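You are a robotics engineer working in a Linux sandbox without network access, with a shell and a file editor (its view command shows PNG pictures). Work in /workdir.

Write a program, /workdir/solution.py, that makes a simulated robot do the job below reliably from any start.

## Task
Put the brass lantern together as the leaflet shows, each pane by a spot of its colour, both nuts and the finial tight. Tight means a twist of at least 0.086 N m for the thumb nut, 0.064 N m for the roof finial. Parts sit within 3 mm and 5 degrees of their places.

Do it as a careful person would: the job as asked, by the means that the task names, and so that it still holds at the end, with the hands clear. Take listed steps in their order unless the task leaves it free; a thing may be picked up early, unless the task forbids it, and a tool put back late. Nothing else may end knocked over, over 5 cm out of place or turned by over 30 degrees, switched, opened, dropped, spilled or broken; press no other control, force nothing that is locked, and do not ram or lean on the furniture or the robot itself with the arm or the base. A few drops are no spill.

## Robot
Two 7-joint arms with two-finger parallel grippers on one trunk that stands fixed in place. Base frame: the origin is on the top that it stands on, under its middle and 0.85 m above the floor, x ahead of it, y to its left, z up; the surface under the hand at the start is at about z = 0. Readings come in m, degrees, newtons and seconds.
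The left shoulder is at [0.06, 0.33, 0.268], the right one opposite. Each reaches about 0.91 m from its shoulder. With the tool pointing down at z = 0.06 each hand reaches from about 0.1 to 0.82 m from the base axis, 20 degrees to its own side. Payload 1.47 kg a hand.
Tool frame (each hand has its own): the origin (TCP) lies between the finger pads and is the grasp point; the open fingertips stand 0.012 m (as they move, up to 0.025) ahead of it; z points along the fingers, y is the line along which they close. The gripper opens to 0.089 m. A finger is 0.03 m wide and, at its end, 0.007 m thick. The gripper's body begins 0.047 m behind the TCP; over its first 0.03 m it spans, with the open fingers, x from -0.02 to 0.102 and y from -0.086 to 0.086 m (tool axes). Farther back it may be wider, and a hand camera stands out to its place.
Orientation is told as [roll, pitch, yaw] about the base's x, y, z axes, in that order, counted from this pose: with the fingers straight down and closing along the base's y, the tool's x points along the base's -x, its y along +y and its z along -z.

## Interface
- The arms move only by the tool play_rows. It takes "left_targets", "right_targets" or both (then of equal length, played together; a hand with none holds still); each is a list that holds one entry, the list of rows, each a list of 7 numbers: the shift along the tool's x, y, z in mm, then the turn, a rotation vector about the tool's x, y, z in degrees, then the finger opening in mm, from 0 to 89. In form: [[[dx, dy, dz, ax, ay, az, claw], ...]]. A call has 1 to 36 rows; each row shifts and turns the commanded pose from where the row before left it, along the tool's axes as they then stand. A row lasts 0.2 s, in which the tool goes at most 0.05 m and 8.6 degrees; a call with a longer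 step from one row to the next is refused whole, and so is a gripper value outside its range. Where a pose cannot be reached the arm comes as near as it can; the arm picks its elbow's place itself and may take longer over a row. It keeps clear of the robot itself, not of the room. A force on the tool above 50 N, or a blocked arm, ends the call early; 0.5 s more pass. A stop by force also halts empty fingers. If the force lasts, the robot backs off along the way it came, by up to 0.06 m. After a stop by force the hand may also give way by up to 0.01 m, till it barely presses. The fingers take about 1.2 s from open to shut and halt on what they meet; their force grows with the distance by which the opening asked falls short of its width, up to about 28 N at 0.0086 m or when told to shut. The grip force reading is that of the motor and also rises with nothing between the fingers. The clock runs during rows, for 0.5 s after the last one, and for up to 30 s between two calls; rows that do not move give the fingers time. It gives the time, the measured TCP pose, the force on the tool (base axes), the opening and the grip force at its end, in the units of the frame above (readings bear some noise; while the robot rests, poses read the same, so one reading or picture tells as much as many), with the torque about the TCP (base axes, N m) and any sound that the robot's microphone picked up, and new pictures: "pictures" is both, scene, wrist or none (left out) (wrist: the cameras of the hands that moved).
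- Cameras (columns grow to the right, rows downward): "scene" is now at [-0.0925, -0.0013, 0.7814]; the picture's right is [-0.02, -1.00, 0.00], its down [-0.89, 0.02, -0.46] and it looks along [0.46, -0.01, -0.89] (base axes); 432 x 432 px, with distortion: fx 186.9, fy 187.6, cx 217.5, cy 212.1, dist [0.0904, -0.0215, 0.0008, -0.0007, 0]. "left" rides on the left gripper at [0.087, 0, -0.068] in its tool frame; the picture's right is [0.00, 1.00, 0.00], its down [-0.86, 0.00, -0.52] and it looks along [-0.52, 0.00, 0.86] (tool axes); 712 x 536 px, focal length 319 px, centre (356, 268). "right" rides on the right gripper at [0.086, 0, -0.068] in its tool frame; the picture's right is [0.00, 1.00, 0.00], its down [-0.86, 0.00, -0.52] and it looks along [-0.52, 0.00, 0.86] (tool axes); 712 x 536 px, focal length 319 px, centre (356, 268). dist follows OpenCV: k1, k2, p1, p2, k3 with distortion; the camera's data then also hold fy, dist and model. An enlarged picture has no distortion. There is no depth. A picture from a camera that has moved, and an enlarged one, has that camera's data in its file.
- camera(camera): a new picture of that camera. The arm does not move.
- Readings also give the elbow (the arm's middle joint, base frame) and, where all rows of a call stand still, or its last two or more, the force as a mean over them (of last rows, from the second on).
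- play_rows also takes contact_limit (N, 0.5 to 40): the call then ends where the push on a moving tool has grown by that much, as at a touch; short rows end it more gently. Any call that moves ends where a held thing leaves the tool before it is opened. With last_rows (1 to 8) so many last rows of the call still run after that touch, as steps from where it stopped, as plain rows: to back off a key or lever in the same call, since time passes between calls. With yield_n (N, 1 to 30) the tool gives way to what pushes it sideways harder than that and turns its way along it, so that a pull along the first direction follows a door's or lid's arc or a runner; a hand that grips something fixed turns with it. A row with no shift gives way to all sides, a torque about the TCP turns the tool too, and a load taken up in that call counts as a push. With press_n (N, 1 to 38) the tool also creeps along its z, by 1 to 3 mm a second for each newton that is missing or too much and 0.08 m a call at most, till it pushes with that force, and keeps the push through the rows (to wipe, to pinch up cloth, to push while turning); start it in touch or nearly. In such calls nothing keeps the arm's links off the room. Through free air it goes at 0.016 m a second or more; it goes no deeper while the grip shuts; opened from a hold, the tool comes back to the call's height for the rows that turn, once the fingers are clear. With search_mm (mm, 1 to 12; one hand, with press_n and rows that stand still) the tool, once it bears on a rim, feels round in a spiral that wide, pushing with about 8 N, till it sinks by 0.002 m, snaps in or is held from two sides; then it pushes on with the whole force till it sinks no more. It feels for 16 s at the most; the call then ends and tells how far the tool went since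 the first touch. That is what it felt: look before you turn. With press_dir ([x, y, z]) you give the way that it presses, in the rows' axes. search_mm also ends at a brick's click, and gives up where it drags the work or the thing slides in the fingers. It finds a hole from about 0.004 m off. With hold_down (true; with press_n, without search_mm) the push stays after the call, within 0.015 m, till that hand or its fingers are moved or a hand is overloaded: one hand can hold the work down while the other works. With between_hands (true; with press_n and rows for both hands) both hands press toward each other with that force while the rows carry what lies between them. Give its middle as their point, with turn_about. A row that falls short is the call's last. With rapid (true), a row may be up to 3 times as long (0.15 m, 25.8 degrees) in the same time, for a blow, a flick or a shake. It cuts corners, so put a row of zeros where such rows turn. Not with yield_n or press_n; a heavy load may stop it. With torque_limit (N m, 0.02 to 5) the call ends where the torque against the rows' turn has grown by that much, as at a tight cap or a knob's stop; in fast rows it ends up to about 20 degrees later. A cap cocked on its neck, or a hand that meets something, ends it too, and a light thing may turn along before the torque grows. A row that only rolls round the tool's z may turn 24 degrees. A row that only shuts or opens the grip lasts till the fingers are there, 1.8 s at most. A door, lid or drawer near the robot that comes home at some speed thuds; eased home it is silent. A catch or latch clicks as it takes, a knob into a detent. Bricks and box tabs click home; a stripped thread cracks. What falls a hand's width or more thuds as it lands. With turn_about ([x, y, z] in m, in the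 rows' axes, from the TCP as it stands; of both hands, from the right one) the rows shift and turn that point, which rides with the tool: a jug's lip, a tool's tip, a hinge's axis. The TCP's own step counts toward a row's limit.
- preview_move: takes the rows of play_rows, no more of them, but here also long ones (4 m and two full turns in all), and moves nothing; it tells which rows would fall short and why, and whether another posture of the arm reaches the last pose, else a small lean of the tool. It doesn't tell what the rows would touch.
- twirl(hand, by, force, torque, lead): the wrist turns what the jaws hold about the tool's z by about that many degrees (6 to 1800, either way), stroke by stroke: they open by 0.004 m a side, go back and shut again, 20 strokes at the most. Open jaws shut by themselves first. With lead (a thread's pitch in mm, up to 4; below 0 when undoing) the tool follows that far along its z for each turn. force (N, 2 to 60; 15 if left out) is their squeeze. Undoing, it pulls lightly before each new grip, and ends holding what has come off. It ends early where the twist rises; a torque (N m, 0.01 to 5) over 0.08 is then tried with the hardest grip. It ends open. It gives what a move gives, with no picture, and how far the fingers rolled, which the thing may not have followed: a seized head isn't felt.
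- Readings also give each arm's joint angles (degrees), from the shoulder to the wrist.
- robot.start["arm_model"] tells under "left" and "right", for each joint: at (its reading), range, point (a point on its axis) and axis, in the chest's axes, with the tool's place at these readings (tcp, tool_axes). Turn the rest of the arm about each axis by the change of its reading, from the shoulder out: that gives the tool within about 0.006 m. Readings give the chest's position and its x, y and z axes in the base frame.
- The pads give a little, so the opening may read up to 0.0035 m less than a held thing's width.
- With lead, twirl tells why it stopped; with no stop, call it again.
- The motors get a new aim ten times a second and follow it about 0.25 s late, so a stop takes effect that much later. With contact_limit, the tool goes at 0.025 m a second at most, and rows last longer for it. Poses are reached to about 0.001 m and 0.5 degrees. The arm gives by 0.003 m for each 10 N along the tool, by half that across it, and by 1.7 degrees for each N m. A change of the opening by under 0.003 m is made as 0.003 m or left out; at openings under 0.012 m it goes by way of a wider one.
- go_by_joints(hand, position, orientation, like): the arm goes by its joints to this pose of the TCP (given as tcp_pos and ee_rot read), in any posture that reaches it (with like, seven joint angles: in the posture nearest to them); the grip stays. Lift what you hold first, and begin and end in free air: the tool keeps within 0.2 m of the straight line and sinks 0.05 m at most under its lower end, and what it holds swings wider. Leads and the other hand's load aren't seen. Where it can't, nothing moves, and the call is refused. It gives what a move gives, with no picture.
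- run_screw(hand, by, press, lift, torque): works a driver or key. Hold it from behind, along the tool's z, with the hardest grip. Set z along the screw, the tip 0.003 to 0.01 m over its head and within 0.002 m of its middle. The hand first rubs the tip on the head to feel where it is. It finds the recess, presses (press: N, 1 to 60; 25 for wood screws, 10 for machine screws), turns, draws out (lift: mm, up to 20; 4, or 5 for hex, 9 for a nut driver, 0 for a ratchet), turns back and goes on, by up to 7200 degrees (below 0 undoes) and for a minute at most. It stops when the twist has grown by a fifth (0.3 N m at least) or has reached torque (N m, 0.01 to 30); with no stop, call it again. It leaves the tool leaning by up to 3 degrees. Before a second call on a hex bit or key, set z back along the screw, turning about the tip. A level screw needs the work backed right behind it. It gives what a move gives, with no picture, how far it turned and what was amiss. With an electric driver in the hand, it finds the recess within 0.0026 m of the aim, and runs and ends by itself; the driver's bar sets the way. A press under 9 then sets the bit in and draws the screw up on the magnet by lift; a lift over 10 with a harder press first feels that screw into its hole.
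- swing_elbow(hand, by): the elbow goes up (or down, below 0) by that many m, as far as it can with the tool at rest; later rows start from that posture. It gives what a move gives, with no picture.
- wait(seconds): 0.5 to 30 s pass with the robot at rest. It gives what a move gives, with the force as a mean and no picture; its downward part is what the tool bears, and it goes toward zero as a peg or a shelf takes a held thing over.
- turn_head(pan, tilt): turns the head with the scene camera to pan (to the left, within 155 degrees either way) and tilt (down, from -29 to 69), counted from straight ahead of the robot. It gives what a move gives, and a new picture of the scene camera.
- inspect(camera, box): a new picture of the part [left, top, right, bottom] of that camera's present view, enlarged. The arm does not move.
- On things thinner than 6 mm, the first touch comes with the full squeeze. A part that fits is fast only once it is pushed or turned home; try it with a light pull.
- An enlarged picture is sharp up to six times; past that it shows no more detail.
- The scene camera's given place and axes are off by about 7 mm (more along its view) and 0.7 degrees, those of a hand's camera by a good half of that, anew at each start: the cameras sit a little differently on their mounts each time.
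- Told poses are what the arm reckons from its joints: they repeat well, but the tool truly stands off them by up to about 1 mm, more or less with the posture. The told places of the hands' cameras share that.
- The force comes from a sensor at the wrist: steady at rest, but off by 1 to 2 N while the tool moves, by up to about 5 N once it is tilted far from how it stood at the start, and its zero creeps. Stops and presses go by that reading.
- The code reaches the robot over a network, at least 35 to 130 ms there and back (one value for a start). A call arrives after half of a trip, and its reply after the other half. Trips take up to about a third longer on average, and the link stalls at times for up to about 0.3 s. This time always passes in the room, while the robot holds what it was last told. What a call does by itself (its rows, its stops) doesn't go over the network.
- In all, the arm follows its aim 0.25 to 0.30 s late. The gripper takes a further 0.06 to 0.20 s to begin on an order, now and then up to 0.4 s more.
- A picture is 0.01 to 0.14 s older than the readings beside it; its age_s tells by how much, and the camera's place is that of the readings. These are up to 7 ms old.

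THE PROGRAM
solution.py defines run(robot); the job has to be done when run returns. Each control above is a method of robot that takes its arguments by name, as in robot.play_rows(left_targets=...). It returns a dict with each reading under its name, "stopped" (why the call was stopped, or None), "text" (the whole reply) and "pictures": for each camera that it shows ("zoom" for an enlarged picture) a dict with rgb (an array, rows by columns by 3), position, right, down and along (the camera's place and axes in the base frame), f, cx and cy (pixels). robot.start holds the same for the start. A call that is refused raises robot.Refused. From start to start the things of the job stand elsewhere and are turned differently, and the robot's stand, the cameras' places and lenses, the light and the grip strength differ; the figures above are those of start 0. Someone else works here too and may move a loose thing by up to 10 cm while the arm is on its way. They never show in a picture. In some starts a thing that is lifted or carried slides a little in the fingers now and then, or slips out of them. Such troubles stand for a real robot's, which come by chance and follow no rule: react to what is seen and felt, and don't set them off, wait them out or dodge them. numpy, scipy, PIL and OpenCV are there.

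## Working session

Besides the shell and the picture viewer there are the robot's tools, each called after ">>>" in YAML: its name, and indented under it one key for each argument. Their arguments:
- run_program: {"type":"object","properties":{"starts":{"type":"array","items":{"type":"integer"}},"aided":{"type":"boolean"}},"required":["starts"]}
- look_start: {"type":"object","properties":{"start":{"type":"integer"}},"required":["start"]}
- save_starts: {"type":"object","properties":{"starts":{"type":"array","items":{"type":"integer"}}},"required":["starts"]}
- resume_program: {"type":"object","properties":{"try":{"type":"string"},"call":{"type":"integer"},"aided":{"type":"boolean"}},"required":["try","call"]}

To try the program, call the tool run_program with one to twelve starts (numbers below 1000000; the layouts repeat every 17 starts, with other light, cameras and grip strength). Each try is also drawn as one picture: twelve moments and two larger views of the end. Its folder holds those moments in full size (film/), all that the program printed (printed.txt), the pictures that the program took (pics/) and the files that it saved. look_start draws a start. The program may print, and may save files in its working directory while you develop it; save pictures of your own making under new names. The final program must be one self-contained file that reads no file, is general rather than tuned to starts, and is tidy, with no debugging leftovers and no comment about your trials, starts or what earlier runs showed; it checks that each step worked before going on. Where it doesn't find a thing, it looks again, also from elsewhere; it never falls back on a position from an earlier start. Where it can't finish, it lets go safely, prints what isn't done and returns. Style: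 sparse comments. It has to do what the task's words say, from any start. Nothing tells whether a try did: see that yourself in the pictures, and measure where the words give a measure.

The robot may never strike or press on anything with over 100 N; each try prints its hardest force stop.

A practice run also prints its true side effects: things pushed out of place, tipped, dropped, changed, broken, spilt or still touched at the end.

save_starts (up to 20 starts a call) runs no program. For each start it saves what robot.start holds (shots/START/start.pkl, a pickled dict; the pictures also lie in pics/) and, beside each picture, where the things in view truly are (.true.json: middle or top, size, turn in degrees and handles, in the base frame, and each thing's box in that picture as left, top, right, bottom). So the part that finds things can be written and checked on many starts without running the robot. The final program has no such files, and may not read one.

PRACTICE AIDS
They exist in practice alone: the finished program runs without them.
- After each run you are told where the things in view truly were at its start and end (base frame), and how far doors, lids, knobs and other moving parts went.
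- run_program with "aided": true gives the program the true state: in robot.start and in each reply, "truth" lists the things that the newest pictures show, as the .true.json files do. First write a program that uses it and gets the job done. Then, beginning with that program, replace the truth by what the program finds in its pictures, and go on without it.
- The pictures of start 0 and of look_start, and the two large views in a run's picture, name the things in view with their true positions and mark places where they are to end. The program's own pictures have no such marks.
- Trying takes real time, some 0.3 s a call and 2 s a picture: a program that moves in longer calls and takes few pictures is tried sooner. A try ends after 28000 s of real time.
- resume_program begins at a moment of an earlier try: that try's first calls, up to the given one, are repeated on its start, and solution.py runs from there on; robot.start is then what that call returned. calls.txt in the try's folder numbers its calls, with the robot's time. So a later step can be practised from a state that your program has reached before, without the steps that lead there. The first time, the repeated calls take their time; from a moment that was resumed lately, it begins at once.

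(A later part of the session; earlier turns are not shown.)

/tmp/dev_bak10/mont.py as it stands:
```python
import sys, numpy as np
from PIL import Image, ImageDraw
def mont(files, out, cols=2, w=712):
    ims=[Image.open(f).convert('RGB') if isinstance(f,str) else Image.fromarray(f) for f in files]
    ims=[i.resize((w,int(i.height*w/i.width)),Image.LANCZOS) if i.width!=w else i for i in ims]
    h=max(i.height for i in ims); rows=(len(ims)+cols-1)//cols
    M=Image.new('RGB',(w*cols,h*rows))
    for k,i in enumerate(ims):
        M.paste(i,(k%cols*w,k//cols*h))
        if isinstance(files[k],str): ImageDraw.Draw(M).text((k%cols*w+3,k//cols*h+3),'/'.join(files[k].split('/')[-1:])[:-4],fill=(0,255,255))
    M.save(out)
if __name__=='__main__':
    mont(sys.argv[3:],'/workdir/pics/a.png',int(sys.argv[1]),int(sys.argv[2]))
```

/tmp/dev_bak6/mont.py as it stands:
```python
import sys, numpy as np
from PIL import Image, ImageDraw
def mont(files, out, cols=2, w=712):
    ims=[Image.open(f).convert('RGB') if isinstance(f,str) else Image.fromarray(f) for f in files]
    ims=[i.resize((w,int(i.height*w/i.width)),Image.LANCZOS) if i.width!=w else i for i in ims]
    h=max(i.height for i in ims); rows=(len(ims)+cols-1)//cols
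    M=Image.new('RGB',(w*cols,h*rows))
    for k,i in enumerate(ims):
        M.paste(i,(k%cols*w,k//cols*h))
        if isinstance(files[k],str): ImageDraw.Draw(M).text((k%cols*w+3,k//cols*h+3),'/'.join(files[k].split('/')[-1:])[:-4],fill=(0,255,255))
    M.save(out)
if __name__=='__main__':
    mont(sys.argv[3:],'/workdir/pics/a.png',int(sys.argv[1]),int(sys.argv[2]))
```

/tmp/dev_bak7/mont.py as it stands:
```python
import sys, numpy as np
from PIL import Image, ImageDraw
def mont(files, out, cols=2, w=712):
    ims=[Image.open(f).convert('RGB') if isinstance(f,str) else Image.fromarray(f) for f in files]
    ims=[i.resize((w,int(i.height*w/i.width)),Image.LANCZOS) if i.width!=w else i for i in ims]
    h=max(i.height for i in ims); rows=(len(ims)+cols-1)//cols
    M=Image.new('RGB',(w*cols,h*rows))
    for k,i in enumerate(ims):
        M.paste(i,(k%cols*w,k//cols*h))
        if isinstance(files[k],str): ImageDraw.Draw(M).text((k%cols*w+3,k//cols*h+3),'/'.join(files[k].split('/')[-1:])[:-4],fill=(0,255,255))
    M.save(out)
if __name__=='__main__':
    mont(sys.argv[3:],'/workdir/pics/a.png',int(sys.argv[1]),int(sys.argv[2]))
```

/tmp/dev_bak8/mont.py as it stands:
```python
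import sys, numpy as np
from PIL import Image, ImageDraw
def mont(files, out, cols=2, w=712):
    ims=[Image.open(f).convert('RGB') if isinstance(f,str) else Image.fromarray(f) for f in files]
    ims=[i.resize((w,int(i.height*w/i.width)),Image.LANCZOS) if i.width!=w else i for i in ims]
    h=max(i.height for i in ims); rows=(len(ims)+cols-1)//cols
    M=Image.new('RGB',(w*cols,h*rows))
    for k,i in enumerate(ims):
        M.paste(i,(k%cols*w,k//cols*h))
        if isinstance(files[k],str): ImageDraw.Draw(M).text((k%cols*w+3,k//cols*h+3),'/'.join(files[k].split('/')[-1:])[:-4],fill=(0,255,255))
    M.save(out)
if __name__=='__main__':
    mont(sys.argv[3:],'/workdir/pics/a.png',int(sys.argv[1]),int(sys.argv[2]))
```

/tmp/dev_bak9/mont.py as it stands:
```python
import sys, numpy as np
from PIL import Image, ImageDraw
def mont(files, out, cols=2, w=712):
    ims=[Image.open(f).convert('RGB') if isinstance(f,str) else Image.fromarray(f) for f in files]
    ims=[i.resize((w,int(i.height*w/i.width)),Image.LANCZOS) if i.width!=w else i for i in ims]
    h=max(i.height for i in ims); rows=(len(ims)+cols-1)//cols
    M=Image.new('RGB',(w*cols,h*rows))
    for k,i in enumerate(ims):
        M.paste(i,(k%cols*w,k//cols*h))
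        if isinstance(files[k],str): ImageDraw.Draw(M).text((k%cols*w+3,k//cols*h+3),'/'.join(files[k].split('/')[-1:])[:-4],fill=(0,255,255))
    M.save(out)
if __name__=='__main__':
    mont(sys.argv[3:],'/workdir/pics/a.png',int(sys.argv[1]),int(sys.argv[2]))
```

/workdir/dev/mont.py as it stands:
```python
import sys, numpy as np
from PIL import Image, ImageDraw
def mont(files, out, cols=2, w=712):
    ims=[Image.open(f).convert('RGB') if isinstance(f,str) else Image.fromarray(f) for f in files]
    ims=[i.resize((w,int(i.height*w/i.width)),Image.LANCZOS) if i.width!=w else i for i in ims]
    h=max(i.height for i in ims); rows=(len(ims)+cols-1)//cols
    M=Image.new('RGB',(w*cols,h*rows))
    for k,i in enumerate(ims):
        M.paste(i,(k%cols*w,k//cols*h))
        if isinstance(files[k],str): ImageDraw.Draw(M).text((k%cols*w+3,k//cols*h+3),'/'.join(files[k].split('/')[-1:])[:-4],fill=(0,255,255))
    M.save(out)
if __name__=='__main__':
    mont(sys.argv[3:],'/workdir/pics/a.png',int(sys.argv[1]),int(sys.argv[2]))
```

```bash
cd /workdir; cat dev/arm.py; cat dev/dbg.py
```

```text
from find import *

# ---------------------------------------------------------------- the arms

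SHUT = 0.
WIDE = 89 * MM
PAD, LINK = 16 * MM, .05
TOUCH = 4.


class Setback(Exception):
    """A step did not go as planned."""


class OutOfReach(Setback):
    """The arm could not do what was asked of it."""


def told(reply, words):
    return words in (reply['stopped'] or '')


def fingertip(width):
    """How far the fingertips stand ahead of the TCP."""
    return np.sqrt(.055 ** 2 - (width / 2 - .0089) ** 2) - .03


def hand_blocks(width):
    """Blocks that hold one half of the hand, each as (low, high) corners in the tool frame."""
    y, z = width / 2, fingertip(width)
    return np.array([[(-PAD, y, z - .04), (PAD, y + .0065, z)],
                     [(-.009, y, z - .04), (.009, y + .0135, z - .009)],
                     [(-.012, y - .002, z - .06), (.012, y + .022, z - .036)],
                     [(-.012, y - .002, z - .07), (.012, y + .036, z - .048)],
                     [(-.015, 0, z - .1), (.015, .056 + .34 * width, z - .06)],
                     [(-.028, 0, -.08), (.028, .05, -.047)],
                     [(-.039, 0, -.2), (.039, .05, -.07)],
                     [(-.06, 0, -.13), (0, .02, -.086)],
                     [(0, 0, -.11), (.11, .022, -.06)]])


def strain(joints):
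    """Cost of a posture with the elbow folded tight or swung aside, or with the wrist near the end of its roll."""
    return joints[2] ** 2 + joints[4] ** 2 / 2 + 300 * max(joints[3] - 2.96, 0) + 3 * max(abs(joints[6]) - 2.5, 0)


@functools.cache
def hand_shape(width_mm, blocks=9):
    halves = hand_blocks(width_mm * MM)[:blocks].transpose(0, 2, 1) / MM
    return Shape(*(box(x, ys, z) for x, y, z in halves for ys in (y, -y[::-1])))


class Arm:
    def __init__(self, robot, name):
        self.robot, self.name, self.side = robot, name, 1 if name == 'left' else -1
        model = robot.start['arm_model'][name]
        chest = frame(np.transpose(robot.start['chest axes']), robot.start['chest position'])
        self.zero, self.limits = np.radians(model['at']), np.radians(model['range']).T + [[.07], [-.07]]
        self.points, self.axes = apply(chest, model['point']), unit(model['axis']) @ chest[:3, :3].T
        self.home = chest @ frame(Rotation.from_matrix(np.transpose(model['tool_axes'])).as_matrix(), model['tcp'])
        self.shoulder = self.points[1]
        self.rest = frame(tool_axes(160 * self.side), self.shoulder + [-.12, .45 * self.side, .2])
        _, points, axes = self.forward(self.solve(self.rest))
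        idle = np.vstack([np.linspace(points[1] * [1, 1, 0], points[1], 12), np.linspace(points[1], points[2], 12),
                          points[1] + np.outer([-.055, .055], axes[1])])
        self.others = cKDTree(np.vstack([idle * [1, -1, 1], np.linspace([-.07, 0, 0], [-.11, 0, .8], 20)]))
        self.mount, self.white = np.eye(4), None
        self.aim, self.claw, self.holding = np.eye(4), WIDE, None
        self.read(robot.start)
        self.camera = inv(self.pose) @ camera_pose(robot.start['pictures'][name])

    def forward(self, joints):
        """Tool pose, and a point and the direction of each joint's axis."""
        R, t, points, axes = np.eye(3), np.zeros(3), [], []
        turns = Rotation.from_rotvec(self.axes * (joints - self.zero)[:, None]).as_matrix()
        for step, point, axis in zip(turns, self.points, self.axes):
            points.append(R @ point + t)
            axes.append(R @ axis)
            R, t = R @ step, t + R @ (point - step @ point)
        return frame(R, t) @ self.home, np.array(points), np.array(axes)

    def distance(self, T):
        return np.linalg.norm((T[:3, 3] - self.shoulder)[:2])

    def solve(self, T, seed=None):
        """Joint angles that reach T, or None. The elbow is up, or swung aside where that helps close to the foot."""
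        if seed is not None:
            return self.settle(T, seed)
        azimuth = heading(T[:3, 3] - .2 * T[:3, 2] - self.shoulder)
        roll, found = self.side * (heading(align(T[:3, 2], -UP) @ T[:3, 0]) - azimuth), []
        for swing in (0, 1, -1) if self.distance(T) < .2 else (0,):
            seed = [-self.side * azimuth, -20, 0, 120, 0, 70, roll] + swing * np.array([-50, -20, 65, 40, 45, 0, -33])
            if (joints := self.settle(T, np.radians(wrap(seed)))) is not None:
                found.append(joints)
                if strain(joints) < .5:
                    break
        return min(found, key=strain, default=None)

    def settle(self, T, seed):
        """Joint angles near the seed that reach T, or None."""
        joints, liked = seed.copy(), np.array([0, 0, 1.1, 0, .8, 0, 0]) * np.round(seed[2] / 1.2)
        for _ in range(60):
            P, points, axes = self.forward(joints)
            error = np.r_[(T - P)[:3, 3], .3 * Rotation.from_matrix(T[:3, :3] @ P[:3, :3].T).as_rotvec()]
            J = np.vstack([np.cross(axes, P[:3, 3] - points).T, .3 * axes.T])
            inverse = J.T @ np.linalg.inv(J @ J.T + 1e-4 * np.eye(6))
            step = inverse @ error - (np.eye(7) - inverse @ J) @ ((joints - liked) * [0, 0, .5, 0, .15, 0, 0])
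            joints += step * min(1, .3 / np.abs(step).max())
            joints[:6] = joints[:6].clip(*self.limits[:, :6])
            if np.abs(step).max() < .003:
                break
        joints[6] = np.radians(wrap(np.degrees(joints[6])))
        return joints if np.linalg.norm(error) < MM and abs(joints[6]) < self.limits[1, 6] else None

    def links(self, joints):
        """Middles of the spheres that hold the wrist and the forearm."""
        T, points, axes = self.forward(joints)
        wrist, elbow = points[5], points[3]
        line = [apply(T, [0, 0, -.16]), points[6], wrist, wrist - axes[4] * (axes[4] @ (wrist - elbow)), elbow]
        housing = wrist + np.outer([-.05, .05], axes[5])
        return np.vstack([*(np.linspace(a, b, 8) for a, b in zip(line, line[1:])), housing])

    def room(self, T, joints):
        """The gap left to the robot's own body, to the other arm at rest and to the ends of the elbow and the wrist."""
        hand = apply(T, hand_shape(60).points)
        own = np.linalg.norm(np.c_[(hand - self.shoulder)[:, :2], np.maximum(.2 - hand[:, 2], 0)], axis=1)
        return min(self.others.query(self.links(joints))[0].min() - LINK - .11, self.others.query(hand)[0].min() - .1,
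                   own.min() - .08, (joints[3] - .7) / 10, (3.05 - joints[3]) / 8,
                   (self.limits[1, 6] - .1 - abs(joints[6])) / 5)

    def way_up(self, T, joints, height, margin=-.015):
        """Pose and joints to which the hand can rise from T, straight up or else back along its fingers; or None."""
        for way in (UP, -T[:3, 2]):
            if way[2] > .72:
                P = shift(*way * max(height - T[2, 3], 0) / way[2]) @ T
                high = self.solve(P, joints)
                if high is not None and abs(high[6] - joints[6]) < 1 and self.room(P, high) > margin:
                    return P, high

    def read(self, reply):
        roll, pitch, yaw = reply[self.name + '_ee_rot']
        self.pose = frame(tool_axes(yaw, pitch, roll), reply[self.name + '_tcp_pos'])
        self.width, self.joints = reply[self.name + '_width'], np.radians(reply[self.name + '_joint angles'])
        self.force = np.array(reply[self.name + '_ft_force'])
        if reply['stopped'] or not near(self.aim, self.pose, 1.5 * MM, 1):
            self.aim = self.pose
        if self.holding and (self.width < max(self.holding - 8 * MM, .4 * MM) or told(reply, 'left the tool')):
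            self.holding = None
            raise Setback('the part slipped out of the fingers')
        return reply

    def call(self, control, **arguments):
        try:
            return self.read(getattr(self.robot, control)(**arguments))
        except self.robot.Refused as refusal:
            self.aim = self.pose
            raise OutOfReach(str(refusal))

    def play(self, steps, **options):
        rows = [[*(step[:3] / MM), *np.degrees(step[3:]), self.claw / MM] for step in steps]
        return self.call('play_rows', **{self.name + '_targets': [np.array(rows).tolist()]}, **options)

    def line(self, *targets, pace=.03, touch=None):
        """Go straight from target to target. With `touch` (N), stop at a contact and return False."""
        poses = [self.aim]
        for T in targets:
            start, whole = poses[-1], untwist(inv(poses[-1]) @ T)
            count = int(max(np.linalg.norm(whole[:3]) / pace, np.degrees(np.linalg.norm(whole[3:])) / 7) + .99)
            poses += [start @ twist(whole * (k + 1) / count) for k in range(count)]
        for k in range(0, len(poses) - 1, 36):
            part = poses[k:k + 37]
            self.aim = part[-1]
            reply = self.play([untwist(inv(a) @ b) for a, b in zip(part, part[1:])],
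                              **({'contact_limit': touch} if touch else {}))
            if reply['stopped'] and touch:
                return False
            if reply['stopped']:
                raise Setback(reply['stopped'])
            if not near(self.pose, part[-1], 6 * MM):
                log('short', [(k, v) for k, v in reply.items() if not k.startswith(('left_', 'right_', 'chest', 'head', 'text', 'pict', 'stopped', 't'))], np.degrees(self.joints), self.pose[:3, 3], part[-1][:3, 3], self.force)
                raise OutOfReach('the arm fell short')
        return True

    def rub(self, path):
        """Go through these level offsets from where the hand is, pressing down lightly."""
        R, steps = self.aim[:3, :3], np.diff(path, axis=0, prepend=np.zeros((1, 3)))
        self.play(np.c_[steps @ R, 0 * steps], press_n=TOUCH, press_dir=(-R[2]).tolist())
        self.aim = self.pose

    def rise(self, height):
        """Go up to this height: straight, or else back along the fingers, or else toward the arm's mid range."""
        for attempt in range(12):
            left, inward = height - self.aim[2, 3], self.shoulder + [.27, -.15 * self.side, 0] - self.aim[:3, 3]
            if left < 5 * MM:
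                return
            detours = self.aim @ shift(z=-min(left, .05)), shift(*unit(inward[:2]) * left / 2, left) @ self.aim
            with contextlib.suppress(OutOfReach):
                if attempt % 3:
                    self.line(detours[attempt % 3 - 1], pace=.005, touch=TOUCH)
                elif top := self.way_up(self.aim, self.joints, height):
                    self.line(top[0])
        raise OutOfReach('the hand cannot get clear')

    def jump(self, T, joints):
        self.aim = T
        angles = Rotation.from_matrix(T[:3, :3] @ DOWN).as_euler('xyz', degrees=True)
        reply = self.call('go_by_joints', hand=self.name, position=T[:3, 3].tolist(), orientation=angles.tolist(),
                          like=np.degrees(joints).tolist())
        if reply['stopped']:
            raise Setback(reply['stopped'])

    def fingers(self, opening):
        self.claw, self.holding = min(opening, WIDE), None
        self.play([np.zeros(6)])

    def view(self, box):
        picture = self.robot.inspect(camera=self.name, box=box)['pictures']['zoom']
        view = View(picture, self.mount, [(hand_shape(round(self.width / MM), 6), self.pose)])
        if self.white is None:
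            self.white = white_of(view)
        view.masks = paints(view, self.white)
        return view

    def zoom(self, points, margin=12 * MM):
        """An enlarged picture of the place where these points are."""
        camera = self.robot.start['pictures'][self.name]
        p = apply(inv(self.pose @ self.camera @ self.mount), points)
        centre, depth = np.array([camera['cx'], camera['cy']]), p[:, 2:].clip(.03)
        low, high = ((p[:, :2] - margin) / depth).min(0), ((p[:, :2] + margin) / depth).max(0)
        half = centre * np.clip(((high - low) / 2 * camera['f'] / centre).max(), 1 / 6, 1)
        middle = ((low + high) / 2 * camera['f'] + centre).clip(half, 2 * centre - half)
        return self.view(np.r_[middle - half, middle + half].round().astype(int).tolist())
"""dev harness: logging, overlays, state saving for resume"""
import os; os.environ['OMP_NUM_THREADS']='1'
import sys,time,pickle,builtins,traceback
import numpy as np, cv2
cv2.setNumThreads(1)
np.set_printoptions(precision=4,suppress=True,linewidth=200)
ST=dict(n=0,calls=0,t=0)
def fmt(a):
    if isinstance(a,(float,np.floating)): return '%.4g'%a
    if isinstance(a,np.ndarray): return '['+' '.join('%.4f'%x if np.abs(a).max()<1 and len(a)<4 else '%.1f'%x for x in a.ravel())+']'
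    if isinstance(a,list): return '['+' '.join(fmt(x) for x in a)+']'
    return str(a)
def note(*a):
    with open('log.txt','a') as f: print(*a,file=f)
def pack(v): return dict(rgb=cv2.imencode('.png',v.rgb)[1],told=v.told,pose=v.pose,f=v.f,centre=v.centre,white=v.white,hand=v.hand)
def log(*a,show=None,views=None):
    tag=''
    if a==('SAVE',): return save(JOB[0])
    if views: return pickle.dump(dict(views=[pack(v) for v in views]),open('views%04d.pkl'%ST['calls'],'wb'))
    if show:
        from vis import apply
        view,shape,T=show; im=(255*(view.rgb/255.)**.8).astype(np.uint8); p,_=view.outline(shape,T,500)
        for x,y in view.project(apply(T,p)): cv2.circle(im,(int(round(x)),int(round(y))),0 if len(p)>300 else 1,(0,255,255),-1)
        pickle.dump(dict(views=[pack(view)],T=T,what=a[:2],before=ST.get('before')),open('o%03d.pkl'%(ST['n']+1),'wb'))
        ST['n']+=1; tag='#%d'%ST['n']; cv2.imwrite('o%03d.jpg'%ST['n'],im[...,::-1],[1,88])
    note('%d/%.0f'%(ST['calls'],ST['t']),*map(fmt,a),tag)
builtins.log=log
class Proxy:
    def __init__(s,r): s._r=r; s.start=r.start; s.Refused=r.Refused
    def __getattr__(s,n):
        f=getattr(s._r,n)
        def g(**k):
            ST['calls']+=1; r=f(**k); ST['t']=r.get('t',ST['t'])
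            if r.get('stopped') and n!='twirl' and 'changed by as much as was asked' not in r['stopped']: log('  stop',n,r['stopped'][:150].replace('the force on the tool changed by as much as was asked; the commanded pose now lies on the row','TOUCH|').split('|')[0])
            if n=='play_rows' and r.get('stopped') and (h:='left' if 'left_targets' in k else 'right'): ST['last']=(r[h+'_tcp_pos'],r[h+'_ft_force'],r[h+'_moment'],r[h+'_joint angles'])
            for key in r:
                if 'sound' in key or 'heard' in key: log('  sound',r[key])
            return r
        return g
import job as J
J.print=lambda *a:(print(ST["calls"],a[0][:110]),note(ST["calls"],*a,ST.get("last") if "met some" in a[0] or "way" in a[0] else "")) if len(a)==1 and isinstance(a[0],str) else print(*a)
_view=J.Arm.view
def view(self,box):
    v=_view(self,box); v.white=self.white; v.hand=(round(self.width*1000),self.pose); return v
J.Arm.view=view
def load_views(f):
    out=[]
    D=pickle.load(open(f,'rb'))
    for d in D['views'] if isinstance(D,dict) else D:
        if d['rgb'].ndim<3: d['rgb']=cv2.imdecode(d['rgb'],1)
        T=d['told']; v=J.View(dict(rgb=d['rgb'],right=T[:3,0],down=T[:3,1],along=T[:3,2],position=T[:3,3],f=d['f'],cx=d['centre'][0]+.5,cy=d['centre'][1]+.5),blockers=[(J.hand_shape(d['hand'][0],6),d['hand'][1])])
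        v.pose=d['pose']; v.masks=J.paints(v,d["white"]); v.white=d["white"]; v.hand=d["hand"]; out.append(v)
    return out
_zoom=J.Arm.zoom
def zoom(self,*a):
    ST['before']=[(p.kind.name,p.pose,p.seat) for p in JOB[0].parts]; return _zoom(self,*a)
J.Arm.zoom=zoom
JOB=[None]; _init=J.Job.__init__
def init(self,r): _init(self,r); JOB[0]=self
J.Job.__init__=init
KINDS=[J.BASE,J.ROOF,J.CROWN,*J.SMALL]
def save(job):
    d=dict(ST=dict(ST),start=job.arms[0].robot.start,job={k:v for k,v in job.__dict__.items() if k not in('arms','parts','base','busy','shunned','load','lookouts','intent')},busy=job.arms.index(job.busy) if job.busy else None,
      parts=[{k:v for k,v in p.__dict__.items() if k not in('kind','probes')} for p in job.parts],arms=[{k:v for k,v in a.__dict__.items() if k!='robot'} for a in job.arms])
    pickle.dump(d,open('state%04d.pkl'%ST['calls'],'wb')); note('S%d'%ST['calls'])
def load(robot,f):
    d=pickle.load(open(f,'rb')); ST.update(d['ST']); now=robot.start; robot.start=d['start']; job=J.Job(robot); job.__dict__.update(d["job"])
    for p,x in zip(job.parts,d['parts']):
        p.__dict__.update(x)
        if p.pose is None and p.last_seen is None: p.last_seen=x.get('rack') if x.get('rack') is None else x['rack'][:3,3]
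    if 'rack' not in x:
        import glob
        first=d if 'states/' in f else pickle.load(open(sorted(glob.glob(os.path.dirname(f)+'/state*.pkl'))[0],'rb'))
        for p,x in zip(job.parts,first['parts']):
            if x['pose'] is not None and J.racked(p.kind,x['pose']): p.rack=x['pose']
    for a,x in zip(job.arms,d['arms']): a.__dict__.update(x)
    job.busy=None if d['busy'] is None else job.arms[d['busy']]
    return job

CHAOS={}
J.PATIENCE=10
_pick=J.Job.pick
def pick(self,arm,part,grasp,views=()):
    load=_pick(self,arm,part,grasp,views); todo=CHAOS.get(part.kind.name.split()[-1])
    if todo and (h:=todo.pop(0)):
        h,dx,dy=(*np.atleast_1d(h),0,0)[:3]
        arm.line(J.shift(z=h-J.LIFT)@arm.aim); arm.line(J.shift(dx,dy,0)@arm.aim); log('CHAOS drop',part.kind.name,h)
        arm.claw=grasp.width+.012; arm.play([np.zeros(6)]*4); arm.claw=0; arm.play([np.zeros(6)]*2)
    return load
J.Job.pick=pick
def start_no(): return int(os.getcwd().split('start')[-1])
```

```bash
cd /workdir; grep -n -i -E "roof|nut|twirl|tight|finial|setback|crown|jiggl" runs/047_start78/log.txt | cut -c1-260 | tail -120
```

```text
3:61/103 search [('finial', ([0.21, -0.28, 0.026], 90, 106)) ('nut', ([0.37, 0.012, 0.023], 86, 95)) ('nut', ([0.438, -0.128, 0.011], 88, -45))] 
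6:63/132 sight nut [0.3699 0.0116 0.0230] d [-0.0002 -0.0004 -0.0005] tilt 87.07 0.7854 0.9547 #1
7:65/137 sight nut [0.3699 0.0117 0.0230] d [-0.0001 0.0000 0.0000] tilt 86.98 0.7501 0.9323 #2
8:65/137 plan move nut left 15 [-0.0179 0.2067 -0.9782] [0.3730 0.3480 0.0155] [0.0594 0.3368 0.9397] 16.52 
9:69/175 sight nut [0.3698 0.0116 0.0227] d [-0.0000 -0.0001 -0.0002] tilt 87.06 0.7518 0.7071 #3
10:72/181 grip nut 0.0203 [-0.5 0.0 -0.1 0.0 0.2 0.1] 
11:78/195 hold nut [-1.3 0.6 -0.3 -0.4 -0.6 -0.7] 0.7174 0.0203 #4
47:180 setback: the part slipped out of the fingers 
69:270 setback: the part slipped out of the fingers 
76:307 setback: the part slipped out of the fingers 
83:339 setback: the part slipped out of the fingers 
108:441/910 plan seat crown right -90.09 -74.12 cost 2.707 tilt 0.0001146 
109:455/932 sight crown [0.3326 0.1894 0.0251] d [0.0000 0.0006 0.0004] tilt 0.07585 0.6341 0.8729 #36
110:458/938 grip crown 0.0208 [0.4 1.1 1.0 0.1 0.0 0.2] 
111:464/945 hold crown [-0.3 0.2 -1.1 0.0 -0.1 0.1] 0.5243 0.0208 #37
122:489/989 lantern crown [0.2947 0.0110 0.1038] d [1.1 0.2 0.1 -0.0 -0.0 -0.0] 0.573 #43
132:521/1045 lantern crown [0.2939 0.0104 0.1038] d [-0.9 0.1 -0.0 -0.0 -0.0 0.1] 0.6728 #48
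142:546/1090 lantern crown [0.2945 0.0095 0.1035] d [-0.2 -1.0 -0.3 0.0 0.1 0.2] 0.7092 #53
152:569/1132 lantern crown [0.2947 0.0090 0.1035] d [-0.3 -0.5 -0.0 -0.0 -0.0 -0.1] 0.6617 #58
162:592/1175 lantern crown [0.2945 0.0091 0.1034] d [-0.1 0.2 -0.1 -0.0 0.0 -0.1] 0.6861 #63
172:634/1251 lantern crown [0.2940 0.0093 0.1032] d [-0.3 0.5 -0.2 0.1 -0.1 -0.0] 0.6348 #68
175:638/1263 plan seat roof right -39.71 120.8 cost 2.407 tilt 0.0001146 
176:652/1288 sight roof [0.3597 -0.3112 0.0504] d [0.0001 0.0002 -0.0003] tilt 0.1898 0.7079 0.9274 #69
177:655/1293 grip roof 0.0216 [0.5 -0.2 -0.2 0.2 0.1 0.2] 
178:660/1303 lantern crown [0.2948 0.0093 0.1040] d [0.6 -0.6 0.7 0.0 -0.0 0.1] 0.5598 #70
179:662/1307 hold roof [0.1 -0.5 0.3 0.1 -0.1 -0.1] 0.5482 0.0216 #71
182:666/1314 plan seat nut left -40 165.9 cost 3.816 tilt 0.0001146 
183:678/1341 sight nut [0.3733 0.3473 0.0252] d [0.0003 -0.0007 0.0002] tilt 0.4616 0.7528 0.9294 #72
184:681/1347 grip nut 0.0208 [-0.2 -0.0 -1.2 -0.2 0.1 -0.0] 
185:687/1356 hold nut [2.6 0.9 0.9 -0.1 -0.5 0.2] 0.7286 0.0208 #73
186:689/1357 lantern roof [0.2950 0.0081 0.1117] d [-0.5 1.1 -0.3 0.1 0.1 0.2] 0.6415 #74
191:696/1421 twirl [0.2284 0.0271 0.1616] 0.0312 {'stopped': None, 't': 1421.0, 'fingers rolled': 900.0, 'strokes': 6} 
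192:697/1449 twirl [0.2290 0.0272 0.1611] 0.0307 {'stopped': 'the twist at the wrist rose to the torque asked for', 't': 1449.0, 'fingers rolled': 180.0, 'strokes': 3} 
193:700/1451 tight [0.2 -1.2 3.7] 0.6676 #76
194:700 setback: the nut is not tight 
197:724/1487 plan seat nut right -28.93 -28.93 cost 0.9694 tilt 0.0001146 
198:730/1496 sight nut [0.2302 0.0267 0.1418] d [0.0012 -0.0005 0.0030] tilt 0.2411 0.5959 0 #77
199:733/1513 twirl [0.2300 0.0255 0.1591] 0.0317 {'stopped': 'the twist at the wrist rose to the torque asked for', 't': 1513.3, 'fingers rolled': 21.0, 'strokes': 2} 
200:736/1516 tight [0.3 0.5 2.5] 0.516 #78
202:740/1522 sight nut [0.4372 -0.1274 0.0110] d [-0.0006 0.0008 0.0001] tilt 87.06 0.7226 0.9058 #79
203:744/1531 sight nut [0.4378 -0.1277 0.0103] d [0.0005 -0.0003 -0.0007] tilt 87.29 0.7217 0.8326 #80
204:744/1531 plan move nut right None [0.2932 -0.0111 -0.9560] [0.2117 0.1415 0.0223] [0.8660 0.5000 0.0000] 23.06 
205:750/1556 sight nut [0.4378 -0.1277 0.0104] d [0.0000 0.0000 0.0001] tilt 87.29 0.6975 0.8932 #81
206:753/1561 grip nut 0.0208 [-0.1 1.3 0.8 0.1 0.0 0.1] 
207:760/1577 hold nut [1.1 -0.0 -1.1 -0.9 0.3 -1.6] 0.6767 0.0208 #82
210:767/1588 sight nut [0.2226 0.1511 0.0230] d [-0.0004 0.0031 0.0006] tilt 87.11 0.6852 0.9572 #83
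211:769/1592 sight nut [0.2224 0.1507 0.0225] d [-0.0002 -0.0004 -0.0004] tilt 86.87 0.7096 0.9312 #84
212:769/1592 plan move nut right 15 [-0.1756 -0.1069 -0.9786] [0.2230 0.1780 0.0155] [0.2620 0.2198 0.9397] 7.728 
213:773/1622 sight nut [0.2222 0.1508 0.0229] d [-0.0001 0.0001 0.0003] tilt 86.79 0.6825 0.8555 #85
214:776/1628 grip nut 0.0203 [0.1 -0.4 -0.4 0.4 -0.0 0.2] 
215:784/1644 hold nut [-0.9 0.3 -0.1 0.2 -0.4 -0.1] 0.5714 0.0203 #86
218:788/1652 plan seat nut right 145 -13.93 cost 1.085 tilt 0.0001146 
219:795/1668 sight nut [0.2226 0.1793 0.0251] d [-0.0004 0.0013 0.0001] tilt 0.1991 0.5942 0.8764 #87
220:798/1673 grip nut 0.0208 [-0.1 0.0 -0.8 -0.1 -0.0 0.0] 
222:800 setback: the part slipped out of the fingers 
223:831/1728 search [('nut', ([0.23, 0.187, 0.026], 0, -141))] 
225:831/1728 plan seat nut right 143.9 16.07 cost 2.305 tilt 0.0001146 
226:836/1743 sight nut [0.2282 0.1875 0.0252] d [-0.0013 0.0007 -0.0011] tilt 0.3158 0.6069 0.8738 #88
227:839/1749 grip nut 0.0203 [0.4 -0.4 0.2 -0.2 -0.2 -0.0] 
228:844/1761 hold nut [-1.0 -0.1 -1.2 0.6 -0.2 -0.1] 0.5228 0.0203 #89
229:846/1762 lantern roof [0.2933 0.0124 0.1141] d [2.7 -3.8 2.4 0.2 -0.3 -0.6] 0.5552 #90
234:853/1827 twirl [0.3577 -0.0098 0.1598] 0.0307 {'stopped': None, 't': 1826.6, 'fingers rolled': 900.0, 'strokes': 6} 
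235:854/1888 twirl [0.3583 -0.0098 0.1570] 0.0307 {'stopped': None, 't': 1887.8, 'fingers rolled': 900.0, 'strokes': 7} 
236:855/1915 twirl [0.3579 -0.0096 0.1574] 0.0307 {'stopped': 'the twist at the wrist rose to the torque asked for', 't': 1915.0, 'fingers rolled': 267.0, 'strokes': 4} 
237:858/1917 tight [0.3 0.1 -1.4] 0.3842 #92
239:862/1924 sight finial [0.2106 -0.2805 0.0263] d [0.0001 -0.0004 0.0003] tilt 89.82 0.6616 0.9097 #93
240:864/1928 sight finial [0.2109 -0.2801 0.0265] d [0.0003 0.0004 0.0002] tilt 89.95 0.6695 0.9177 #94
241:864/1928 plan move finial right 30 [-0.0392 -0.5293 -0.8475] [0.3330 -0.2920 0.0128] [0.0326 -0.0808 0.9962] 12.72 
242:871/1966 sight finial [0.2108 -0.2800 0.0266] d [-0.0001 0.0001 0.0001] tilt 89.74 0.6161 0.9464 #95
243:874/1971 grip finial 0.0288 [-0.5 -0.2 0.2 0.1 -0.2 -0.1] 
244:882/1988 hold finial [-0.3 -0.2 -0.5 0.0 0.4 -0.0] 0.541 0.0288 #96
247:886/1995 plan seat finial right -38 105.4 cost 1.811 tilt 0.0001146 
248:892/2013 sight finial [0.3336 -0.2939 0.0345] d [0.0006 -0.0019 0.0001] tilt 0.5291 0.6189 0.9175 #97
249:895/2019 grip finial 0.0288 [0.1 0.4 0.8 0.0 -0.2 -0.1] 
250:901/2029 hold finial [-0.0 -0.6 -0.5 -0.1 0.4 0.0] 0.3877 0.0288 #98
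251:903/2031 lantern roof [0.2947 0.0103 0.1136] d [-1.8 1.7 -0.5 0.1 -0.7 -2.0] 0.4354 #99
254:909/2101 twirl [0.2961 0.0098 0.2176] 0.0424 {'stopped': None, 't': 2100.8, 'fingers rolled': 900.0, 'strokes': 6} 
255:910/2162 twirl [0.2964 0.0102 0.2156] 0.0424 {'stopped': None, 't': 2162.2, 'fingers rolled': 900.0, 'strokes': 6} 
256:911/2198 twirl [0.2969 0.0097 0.2138] 0.0424 {'stopped': 'the twist at the wrist rose to the torque asked for', 't': 2198.1, 'fingers rolled': 346.0, 'strokes': 4} 
257:914/2201 tight [-0.4008 0.1579 0.0358] 0.4397 #101
```

```bash
cd /workdir; sed -n 172,256p runs/047_start78/log.txt | cut -c1-220; ls runs/047_start78 | head -20; cat dev/parts.py
```

```text
634/1251 lantern crown [0.2940 0.0093 0.1032] d [-0.3 0.5 -0.2 0.1 -0.1 -0.0] 0.6348 #68
636/1260 lowered [0.6 -0.1 -1.5] 1.251 [-0.6 0.2 1.6] 
S638
638/1263 plan seat roof right -39.71 120.8 cost 2.407 tilt 0.0001146 
652/1288 sight roof [0.3597 -0.3112 0.0504] d [0.0001 0.0002 -0.0003] tilt 0.1898 0.7079 0.9274 #69
655/1293 grip roof 0.0216 [0.5 -0.2 -0.2 0.2 0.1 0.2] 
660/1303 lantern crown [0.2948 0.0093 0.1040] d [0.6 -0.6 0.7 0.0 -0.0 0.1] 0.5598 #70
662/1307 hold roof [0.1 -0.5 0.3 0.1 -0.1 -0.1] 0.5482 0.0216 #71
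664/1312 lowered [-0.1019 -0.6218 -0.0466] 0.04646 [0.1 0.3 1.8] 
S666
666/1314 plan seat nut left -40 165.9 cost 3.816 tilt 0.0001146 
678/1341 sight nut [0.3733 0.3473 0.0252] d [0.0003 -0.0007 0.0002] tilt 0.4616 0.7528 0.9294 #72
681/1347 grip nut 0.0208 [-0.2 -0.0 -1.2 -0.2 0.1 -0.0] 
687/1356 hold nut [2.6 0.9 0.9 -0.1 -0.5 0.2] 0.7286 0.0208 #73
689/1357 lantern roof [0.2950 0.0081 0.1117] d [-0.5 1.1 -0.3 0.1 0.1 0.2] 0.6415 #74
690/1357 stud [-0.1671 0.8123 0.0542] 0.7212 #75
692/1360 lowered [0.7 0.0 -6.0] 5.964 [-0.2000 0.4000 0.9000] 
693/1365   stop play_rows stopped in row 5 (left hand): it sank and bears again, or is held from two sides; the commanded pose is now the measured one 
693/1365 feel -1.833 [-0.0019 0.0016 -0.006] 
696/1421 twirl [0.2284 0.0271 0.1616] 0.0312 {'stopped': None, 't': 1421.0, 'fingers rolled': 900.0, 'strokes': 6} 
697/1449 twirl [0.2290 0.0272 0.1611] 0.0307 {'stopped': 'the twist at the wrist rose to the torque asked for', 't': 1449.0, 'fingers rolled': 180.0, 'strokes': 3} 
700/1451 tight [0.2 -1.2 3.7] 0.6676 #76
700 setback: the nut is not tight 
724/1487 search [] 
S724
724/1487 plan seat nut right -28.93 -28.93 cost 0.9694 tilt 0.0001146 
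730/1496 sight nut [0.2302 0.0267 0.1418] d [0.0012 -0.0005 0.0030] tilt 0.2411 0.5959 0 #77
733/1513 twirl [0.2300 0.0255 0.1591] 0.0317 {'stopped': 'the twist at the wrist rose to the torque asked for', 't': 1513.3, 'fingers rolled': 21.0, 'strokes': 2} 
736/1516 tight [0.3 0.5 2.5] 0.516 #78
S736
740/1522 sight nut [0.4372 -0.1274 0.0110] d [-0.0006 0.0008 0.0001] tilt 87.06 0.7226 0.9058 #79
744/1531 sight nut [0.4378 -0.1277 0.0103] d [0.0005 -0.0003 -0.0007] tilt 87.29 0.7217 0.8326 #80
744/1531 plan move nut right None [0.2932 -0.0111 -0.9560] [0.2117 0.1415 0.0223] [0.8660 0.5000 0.0000] 23.06 
750/1556 sight nut [0.4378 -0.1277 0.0104] d [0.0000 0.0000 0.0001] tilt 87.29 0.6975 0.8932 #81
753/1561 grip nut 0.0208 [-0.1 1.3 0.8 0.1 0.0 0.1] 
760/1577 hold nut [1.1 -0.0 -1.1 -0.9 0.3 -1.6] 0.6767 0.0208 #82
762/1581 lowered [0.2544 -0.4231 -0.5045] 0.4229 [0.0000 -0.4000 0.6000] 
S764
767/1588 sight nut [0.2226 0.1511 0.0230] d [-0.0004 0.0031 0.0006] tilt 87.11 0.6852 0.9572 #83
769/1592 sight nut [0.2224 0.1507 0.0225] d [-0.0002 -0.0004 -0.0004] tilt 86.87 0.7096 0.9312 #84
769/1592 plan move nut right 15 [-0.1756 -0.1069 -0.9786] [0.2230 0.1780 0.0155] [0.2620 0.2198 0.9397] 7.728 
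773/1622 sight nut [0.2222 0.1508 0.0229] d [-0.0001 0.0001 0.0003] tilt 86.79 0.6825 0.8555 #85
776/1628 grip nut 0.0203 [0.1 -0.4 -0.4 0.4 -0.0 0.2] 
784/1644 hold nut [-0.9 0.3 -0.1 0.2 -0.4 -0.1] 0.5714 0.0203 #86
786/1648 lowered [-0.1031 -0.9490 0.1758] -0.1852 [-0.4000 0.0000 0.7000] 
S788
788/1652 plan seat nut right 145 -13.93 cost 1.085 tilt 0.0001146 
795/1668 sight nut [0.2226 0.1793 0.0251] d [-0.0004 0.0013 0.0001] tilt 0.1991 0.5942 0.8764 #87
798/1673 grip nut 0.0208 [-0.1 0.0 -0.8 -0.1 -0.0 0.0] 
800/1675   stop play_rows stopped in row 1 (right hand): the held thing left the tool; the commanded pose is now the measured one 
800 setback: the part slipped out of the fingers 
831/1728 search [('nut', ([0.23, 0.187, 0.026], 0, -141))] 
S831
831/1728 plan seat nut right 143.9 16.07 cost 2.305 tilt 0.0001146 
836/1743 sight nut [0.2282 0.1875 0.0252] d [-0.0013 0.0007 -0.0011] tilt 0.3158 0.6069 0.8738 #88
839/1749 grip nut 0.0203 [0.4 -0.4 0.2 -0.2 -0.2 -0.0] 
844/1761 hold nut [-1.0 -0.1 -1.2 0.6 -0.2 -0.1] 0.5228 0.0203 #89
846/1762 lantern roof [0.2933 0.0124 0.1141] d [2.7 -3.8 2.4 0.2 -0.3 -0.6] 0.5552 #90
847/1762 stud [-1.4 -2.2 -0.0] 0.8296 #91
849/1766 lowered [-0.4 0.4 -4.1] 4.062 [0.1000 0.1000 0.4000] 
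850/1772   stop play_rows stopped in row 5 (right hand): it sank and bears again, or is held from two sides; the commanded pose is now the measured one 
850/1772 feel -3.935 [0.0009 -0.0035 -0.0001] 
853/1827 twirl [0.3577 -0.0098 0.1598] 0.0307 {'stopped': None, 't': 1826.6, 'fingers rolled': 900.0, 'strokes': 6} 
854/1888 twirl [0.3583 -0.0098 0.1570] 0.0307 {'stopped': None, 't': 1887.8, 'fingers rolled': 900.0, 'strokes': 7} 
855/1915 twirl [0.3579 -0.0096 0.1574] 0.0307 {'stopped': 'the twist at the wrist rose to the torque asked for', 't': 1915.0, 'fingers rolled': 267.0, 'strokes': 4} 
858/1917 tight [0.3 0.1 -1.4] 0.3842 #92
S858
862/1924 sight finial [0.2106 -0.2805 0.0263] d [0.0001 -0.0004 0.0003] tilt 89.82 0.6616 0.9097 #93
864/1928 sight finial [0.2109 -0.2801 0.0265] d [0.0003 0.0004 0.0002] tilt 89.95 0.6695 0.9177 #94
864/1928 plan move finial right 30 [-0.0392 -0.5293 -0.8475] [0.3330 -0.2920 0.0128] [0.0326 -0.0808 0.9962] 12.72 
871/1966 sight finial [0.2108 -0.2800 0.0266] d [-0.0001 0.0001 0.0001] tilt 89.74 0.6161 0.9464 #95
874/1971 grip finial 0.0288 [-0.5 -0.2 0.2 0.1 -0.2 -0.1] 
882/1988 hold finial [-0.3 -0.2 -0.5 0.0 0.4 -0.0] 0.541 0.0288 #96
884/1992 lowered [-0.7 0.7 1.0] -1.144 [0.3000 0.3000 0.9000] 
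S886
886/1995 plan seat finial right -38 105.4 cost 1.811 tilt 0.0001146 
892/2013 sight finial [0.3336 -0.2939 0.0345] d [0.0006 -0.0019 0.0001] tilt 0.5291 0.6189 0.9175 #97
895/2019 grip finial 0.0288 [0.1 0.4 0.8 0.0 -0.2 -0.1] 
901/2029 hold finial [-0.0 -0.6 -0.5 -0.1 0.4 0.0] 0.3877 0.0288 #98
903/2031 lantern roof [0.2947 0.0103 0.1136] d [-1.8 1.7 -0.5 0.1 -0.7 -2.0] 0.4354 #99
904/2031 stud [0.2753 -0.2035 0.0153] 0.4724 #100
906/2035 lowered [-0.7 0.0 1.0] -1.024 [0.3 1.2 0.9] 
909/2101 twirl [0.2961 0.0098 0.2176] 0.0424 {'stopped': None, 't': 2100.8, 'fingers rolled': 900.0, 'strokes': 6} 
910/2162 twirl [0.2964 0.0102 0.2156] 0.0424 {'stopped': None, 't': 2162.2, 'fingers rolled': 900.0, 'strokes': 6} 
911/2198 twirl [0.2969 0.0097 0.2138] 0.0424 {'stopped': 'the twist at the wrist rose to the torque asked for', 't': 2198.1, 'fingers rolled': 346.0, 'strokes': 4} 
calls.txt
film
film.png
log.txt
o001.jpg
o001.pkl
o002.jpg
o002.pkl
o003.jpg
o003.pkl
o004.jpg
o004.pkl
o005.jpg
o005.pkl
o006.jpg
o006.pkl
o007.jpg
o007.pkl
o008.jpg
o008.pkl
from vis import *

# ---------------------------------------------------------------- the kit

BOARD_TOP = 12 * MM
ROD_CIRCLE, PANE_CIRCLE, SPOT_CIRCLE = 66 * MM, 57.2 * MM, 37 * MM
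FLOOR, CROWN_SEAT, ROOF_SEAT, SHORT_ROD_TOP, ROD_TOP = 16 * MM, 91 * MM, 99 * MM, 104 * MM, 126 * MM
ROOF_PLATE, NECK_TOP, STUD_TOP = 14.3 * MM, 64.3 * MM, 74.6 * MM
PANE_HALF = 22 * MM
PITCH, THREAD = 1., 6 * MM
COLOURS = ('red', 'green', 'blue')


def corner(k):
    return spin(60 * k) @ shift(ROD_CIRCLE)


def side(k):
    return spin(60 * k + 30)


def base_solids():
    solids = [lathe([(81, 0), (81, 4.8)], 6), lathe([(78.2, 4.8), (78.2, 16)], 6),
              lathe([(22, 16), (22, 21.5), (19, 21.5), (17.8, 20.3), (17.8, 16.1)], 24)]
    for k in range(6):
        tip = [(2.85, 124.4), (2, 125.6)] if k % 3 == 0 else [(2.85, 100.5), (1, 103.9)]
        solids.append(placed(lathe([(2.85, 16), *tip], 10), corner(k)))
        solids += [placed(box(x, (-22.1, 22.1), (16, 21.7)), side(k)) for x in ((49.2, 53.4), (61.4, 65.4))]
        solids.append(placed(circle(8.85, 16), side(k) @ shift(SPOT_CIRCLE)))
    return solids


def crown_solids():
    boss = lathe([(3.9, 0), (9.5, 0), (9.5, 8), (3.9, 8), (3.9, .1)], 14)
    bars = [box(x, (-27, 27), (0, 8)) for x in ((46.5, 52.5), (61.7, 67.7))]
    return [placed(boss, corner(k)) for k in range(6)] + [placed(bar, side(k)) for k in range(6) for bar in bars]


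def roof_solids():
    dome = [(38 * np.cos(t), 14.3 + 35.6 * np.sin(t)) for t in np.linspace(0, 1.28, 6)]
    return [lathe([(76.6, 0), (76.6, 11.3)], 6), lathe([(78, 11.3), (78, 14.3)], 6), lathe(dome, 24),
            lathe([(11, 48.4), (11, 64.3)]), lathe([(2.9, 64.3), (2.9, 73.4), (1.7, 74.6)], 10),
            *(placed(circle(4.1, 14.3), corner(k)) for k in (0, 3))]


def pane_solids():
    rings = [box((-x, x), (-y, y), [z])[0] for x, y, z in ((20.8, .8, 0), (22, 2, 2.7), (22, 2, 90.3), (20.8, .8, 93))]
    lines = [(-20, 2.7), (20, 2.7), (20, 90.3), (-20, 90.3)], [(0, 22.5), (12.3, 46.5), (0, 70.5), (-12.3, 46.5)]
    return [(np.vstack(rings), lathe([(1, 0)] * 4, 4)[1]),
            *((np.array([(x, y, z) for x, z in line]) * MM, []) for line in lines for y in (-2, 2))]


def rests(elevations, step, sweep=360):
    """Orientations in which to look for a part: its axis at these elevations, turned about the vertical."""
    return [turn(UP, yaw) @ turn([1, 0, 0], 90 - up) for up in elevations for yaw in range(0, sweep, step)]


class Kind:
    """A type of part, with its sizes in mm.

    It is gripped across `width` within the `band` of heights above its foot; from above, the fingertips come down to
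    the height `tip`, leaning by `tilt` degrees at most. It rights itself from a tilt of `lean` degrees and looks the
    same every `symmetry` degrees.
    """

    def __init__(self, name, solids, orientations, width=0, band=(0, 0), tip=0, tilt=0, lean=0, symmetry=0,
                 reversible=False, paint='brass'):
        self.name, self.shape, self.orientations, self.paint = name, Shape(*solids), orientations, paint
        self.width, self.band, self.tip, self.lean = width * MM, np.array(band) * MM, tip * MM, lean
        self.tilt, self.symmetry, self.reversible = tilt, symmetry, reversible
        self.height = self.shape.points[:, 2].max()
        self.radius = np.linalg.norm(self.shape.points[:, :2], axis=1).max()
        self.middle, self.large, self.flat = np.array([0, 0, self.height / 2]), self.radius > .05, paint in COLOURS


def upended(kind):
    return shift(z=kind.height) @ frame(DOWN)


ANY_WAY = [[np.eye(3)] + rests([55], 45) + rests([0], 15) + rests([25, -25], 30)]
LEVEL = [rests([90], 6, 60)]
BASE = Kind('base', base_solids(), LEVEL, 5.7, tip=96, symmetry=180)
ROOF = Kind('roof', roof_solids(), LEVEL, 22, tip=51, symmetry=180)
CROWN = Kind('crown', crown_solids(), LEVEL, 21.2, tip=1.5, symmetry=60, reversible=True)
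CUP = Kind('cup', [lathe([(17, 0), (17, 24), (13.3, 24), (11.75, 22.4), (11.75, 3.5)], 24)], ANY_WAY,
           34, (0, 24), 10, tilt=16, lean=15)
CANDLE = Kind('candle', [lathe([(11, 0), (11, 50)], 24), lathe([(.6, 50), (.6, 57)], 6)], ANY_WAY,
              22, (0, 50), 28, tilt=25, lean=3, paint='wax')
COLUMN = Kind('column', [lathe([(3.6, 8), (3.6, 1), (4.5, 0), (7.45, 0), (7.45, 5.5), (6.3, 8.6), (6.3, 29.5),
                                (7.5, 37.5), (6.3, 45.5), (6.3, 66.4), (7.45, 69.5), (7.45, 75), (4.5, 75),
                                (3.6, 74), (3.6, 67)], 16)],
              [[np.eye(3)], rests([0], 10, 180) + rests([20], 15)], 15, (33, 75), 54, tilt=25, reversible=True)
NUT = Kind('nut', [lathe([(3, 4), (3, 0), (10.35, 0), (10.35, 16), (6.5, 21), (1.95, 26)], 24)], ANY_WAY,
           20.6, (0, 16), 6, lean=22)
FINIAL = Kind('finial', [lathe([(3.3, 4), (3.3, 0), (9, 0), (9, 12.25)], 24),
                         lathe([(9, 12.25), (14.45, 17.2), (14.45, 28.4), (5.65, 35.4)], 24),
                         lathe([(5.65, 35.4), (2, 44.7)], 24)], ANY_WAY, 28.9, (17, 28), 12, lean=6)
FALLEN = rests([0], 10, 180) + rests([60, 25], 15) + [R @ turn(UP, 90) for R in rests([0], 10, 180)]
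PANES = {colour: Kind(colour + ' pane', pane_solids(), [rests([90], 10, 180), FALLEN], 4, (0, 93), 82,
                      tilt=33, symmetry=180, reversible=True, paint=colour) for colour in COLOURS}
SMALL = [*PANES.values(), COLUMN, CUP, FINIAL, NUT, CANDLE]
TORQUES = {NUT: .15, FINIAL: .12}
KIT = [BASE, ROOF, CROWN, *SMALL, *PANES.values(), *[COLUMN] * 5, NUT]
ROD_TIPS = Shape(*(placed(lathe([(2.85, 107), (2.85, 124.4), (2, 125.6)], 10), corner(k)) for k in (0, 3)))
ROOF_HOLES = Shape(*(placed(lathe([(4.1, 14.3), (4.1, 14.4)]), corner(k)) for k in (0, 3)))
STUD = Shape(lathe([(2.85, -10), (2.85, -1.3), (2, 0)], 16))
RACK = Shape(*(box((-25, 25), (y - 3, y + 3), (0, 14)) for y in (-5.5, 5.5)))
PEG = Shape(lathe([(3, 0), (3, 6), (1, 9)], 8))
RAILS = Shape(*(box((x - 5, x + 5), (-78, 78), (-8, 0)) for x in (-27, 27)))
```

```bash
cd /workdir/dev; python mont.py 3 600 ../runs/047_start78/o074.jpg ../runs/047_start78/o075.jpg ../runs/047_start78/o076.jpg ../runs/047_start78/o077.jpg ../runs/047_start78/o078.jpg ../runs/047_start78/o090.jpg ../runs/047_start78/o092.jpg ../runs/047_start78/o099.jpg ../runs/047_start78/o101.jpg
```

```text
(no output)
```

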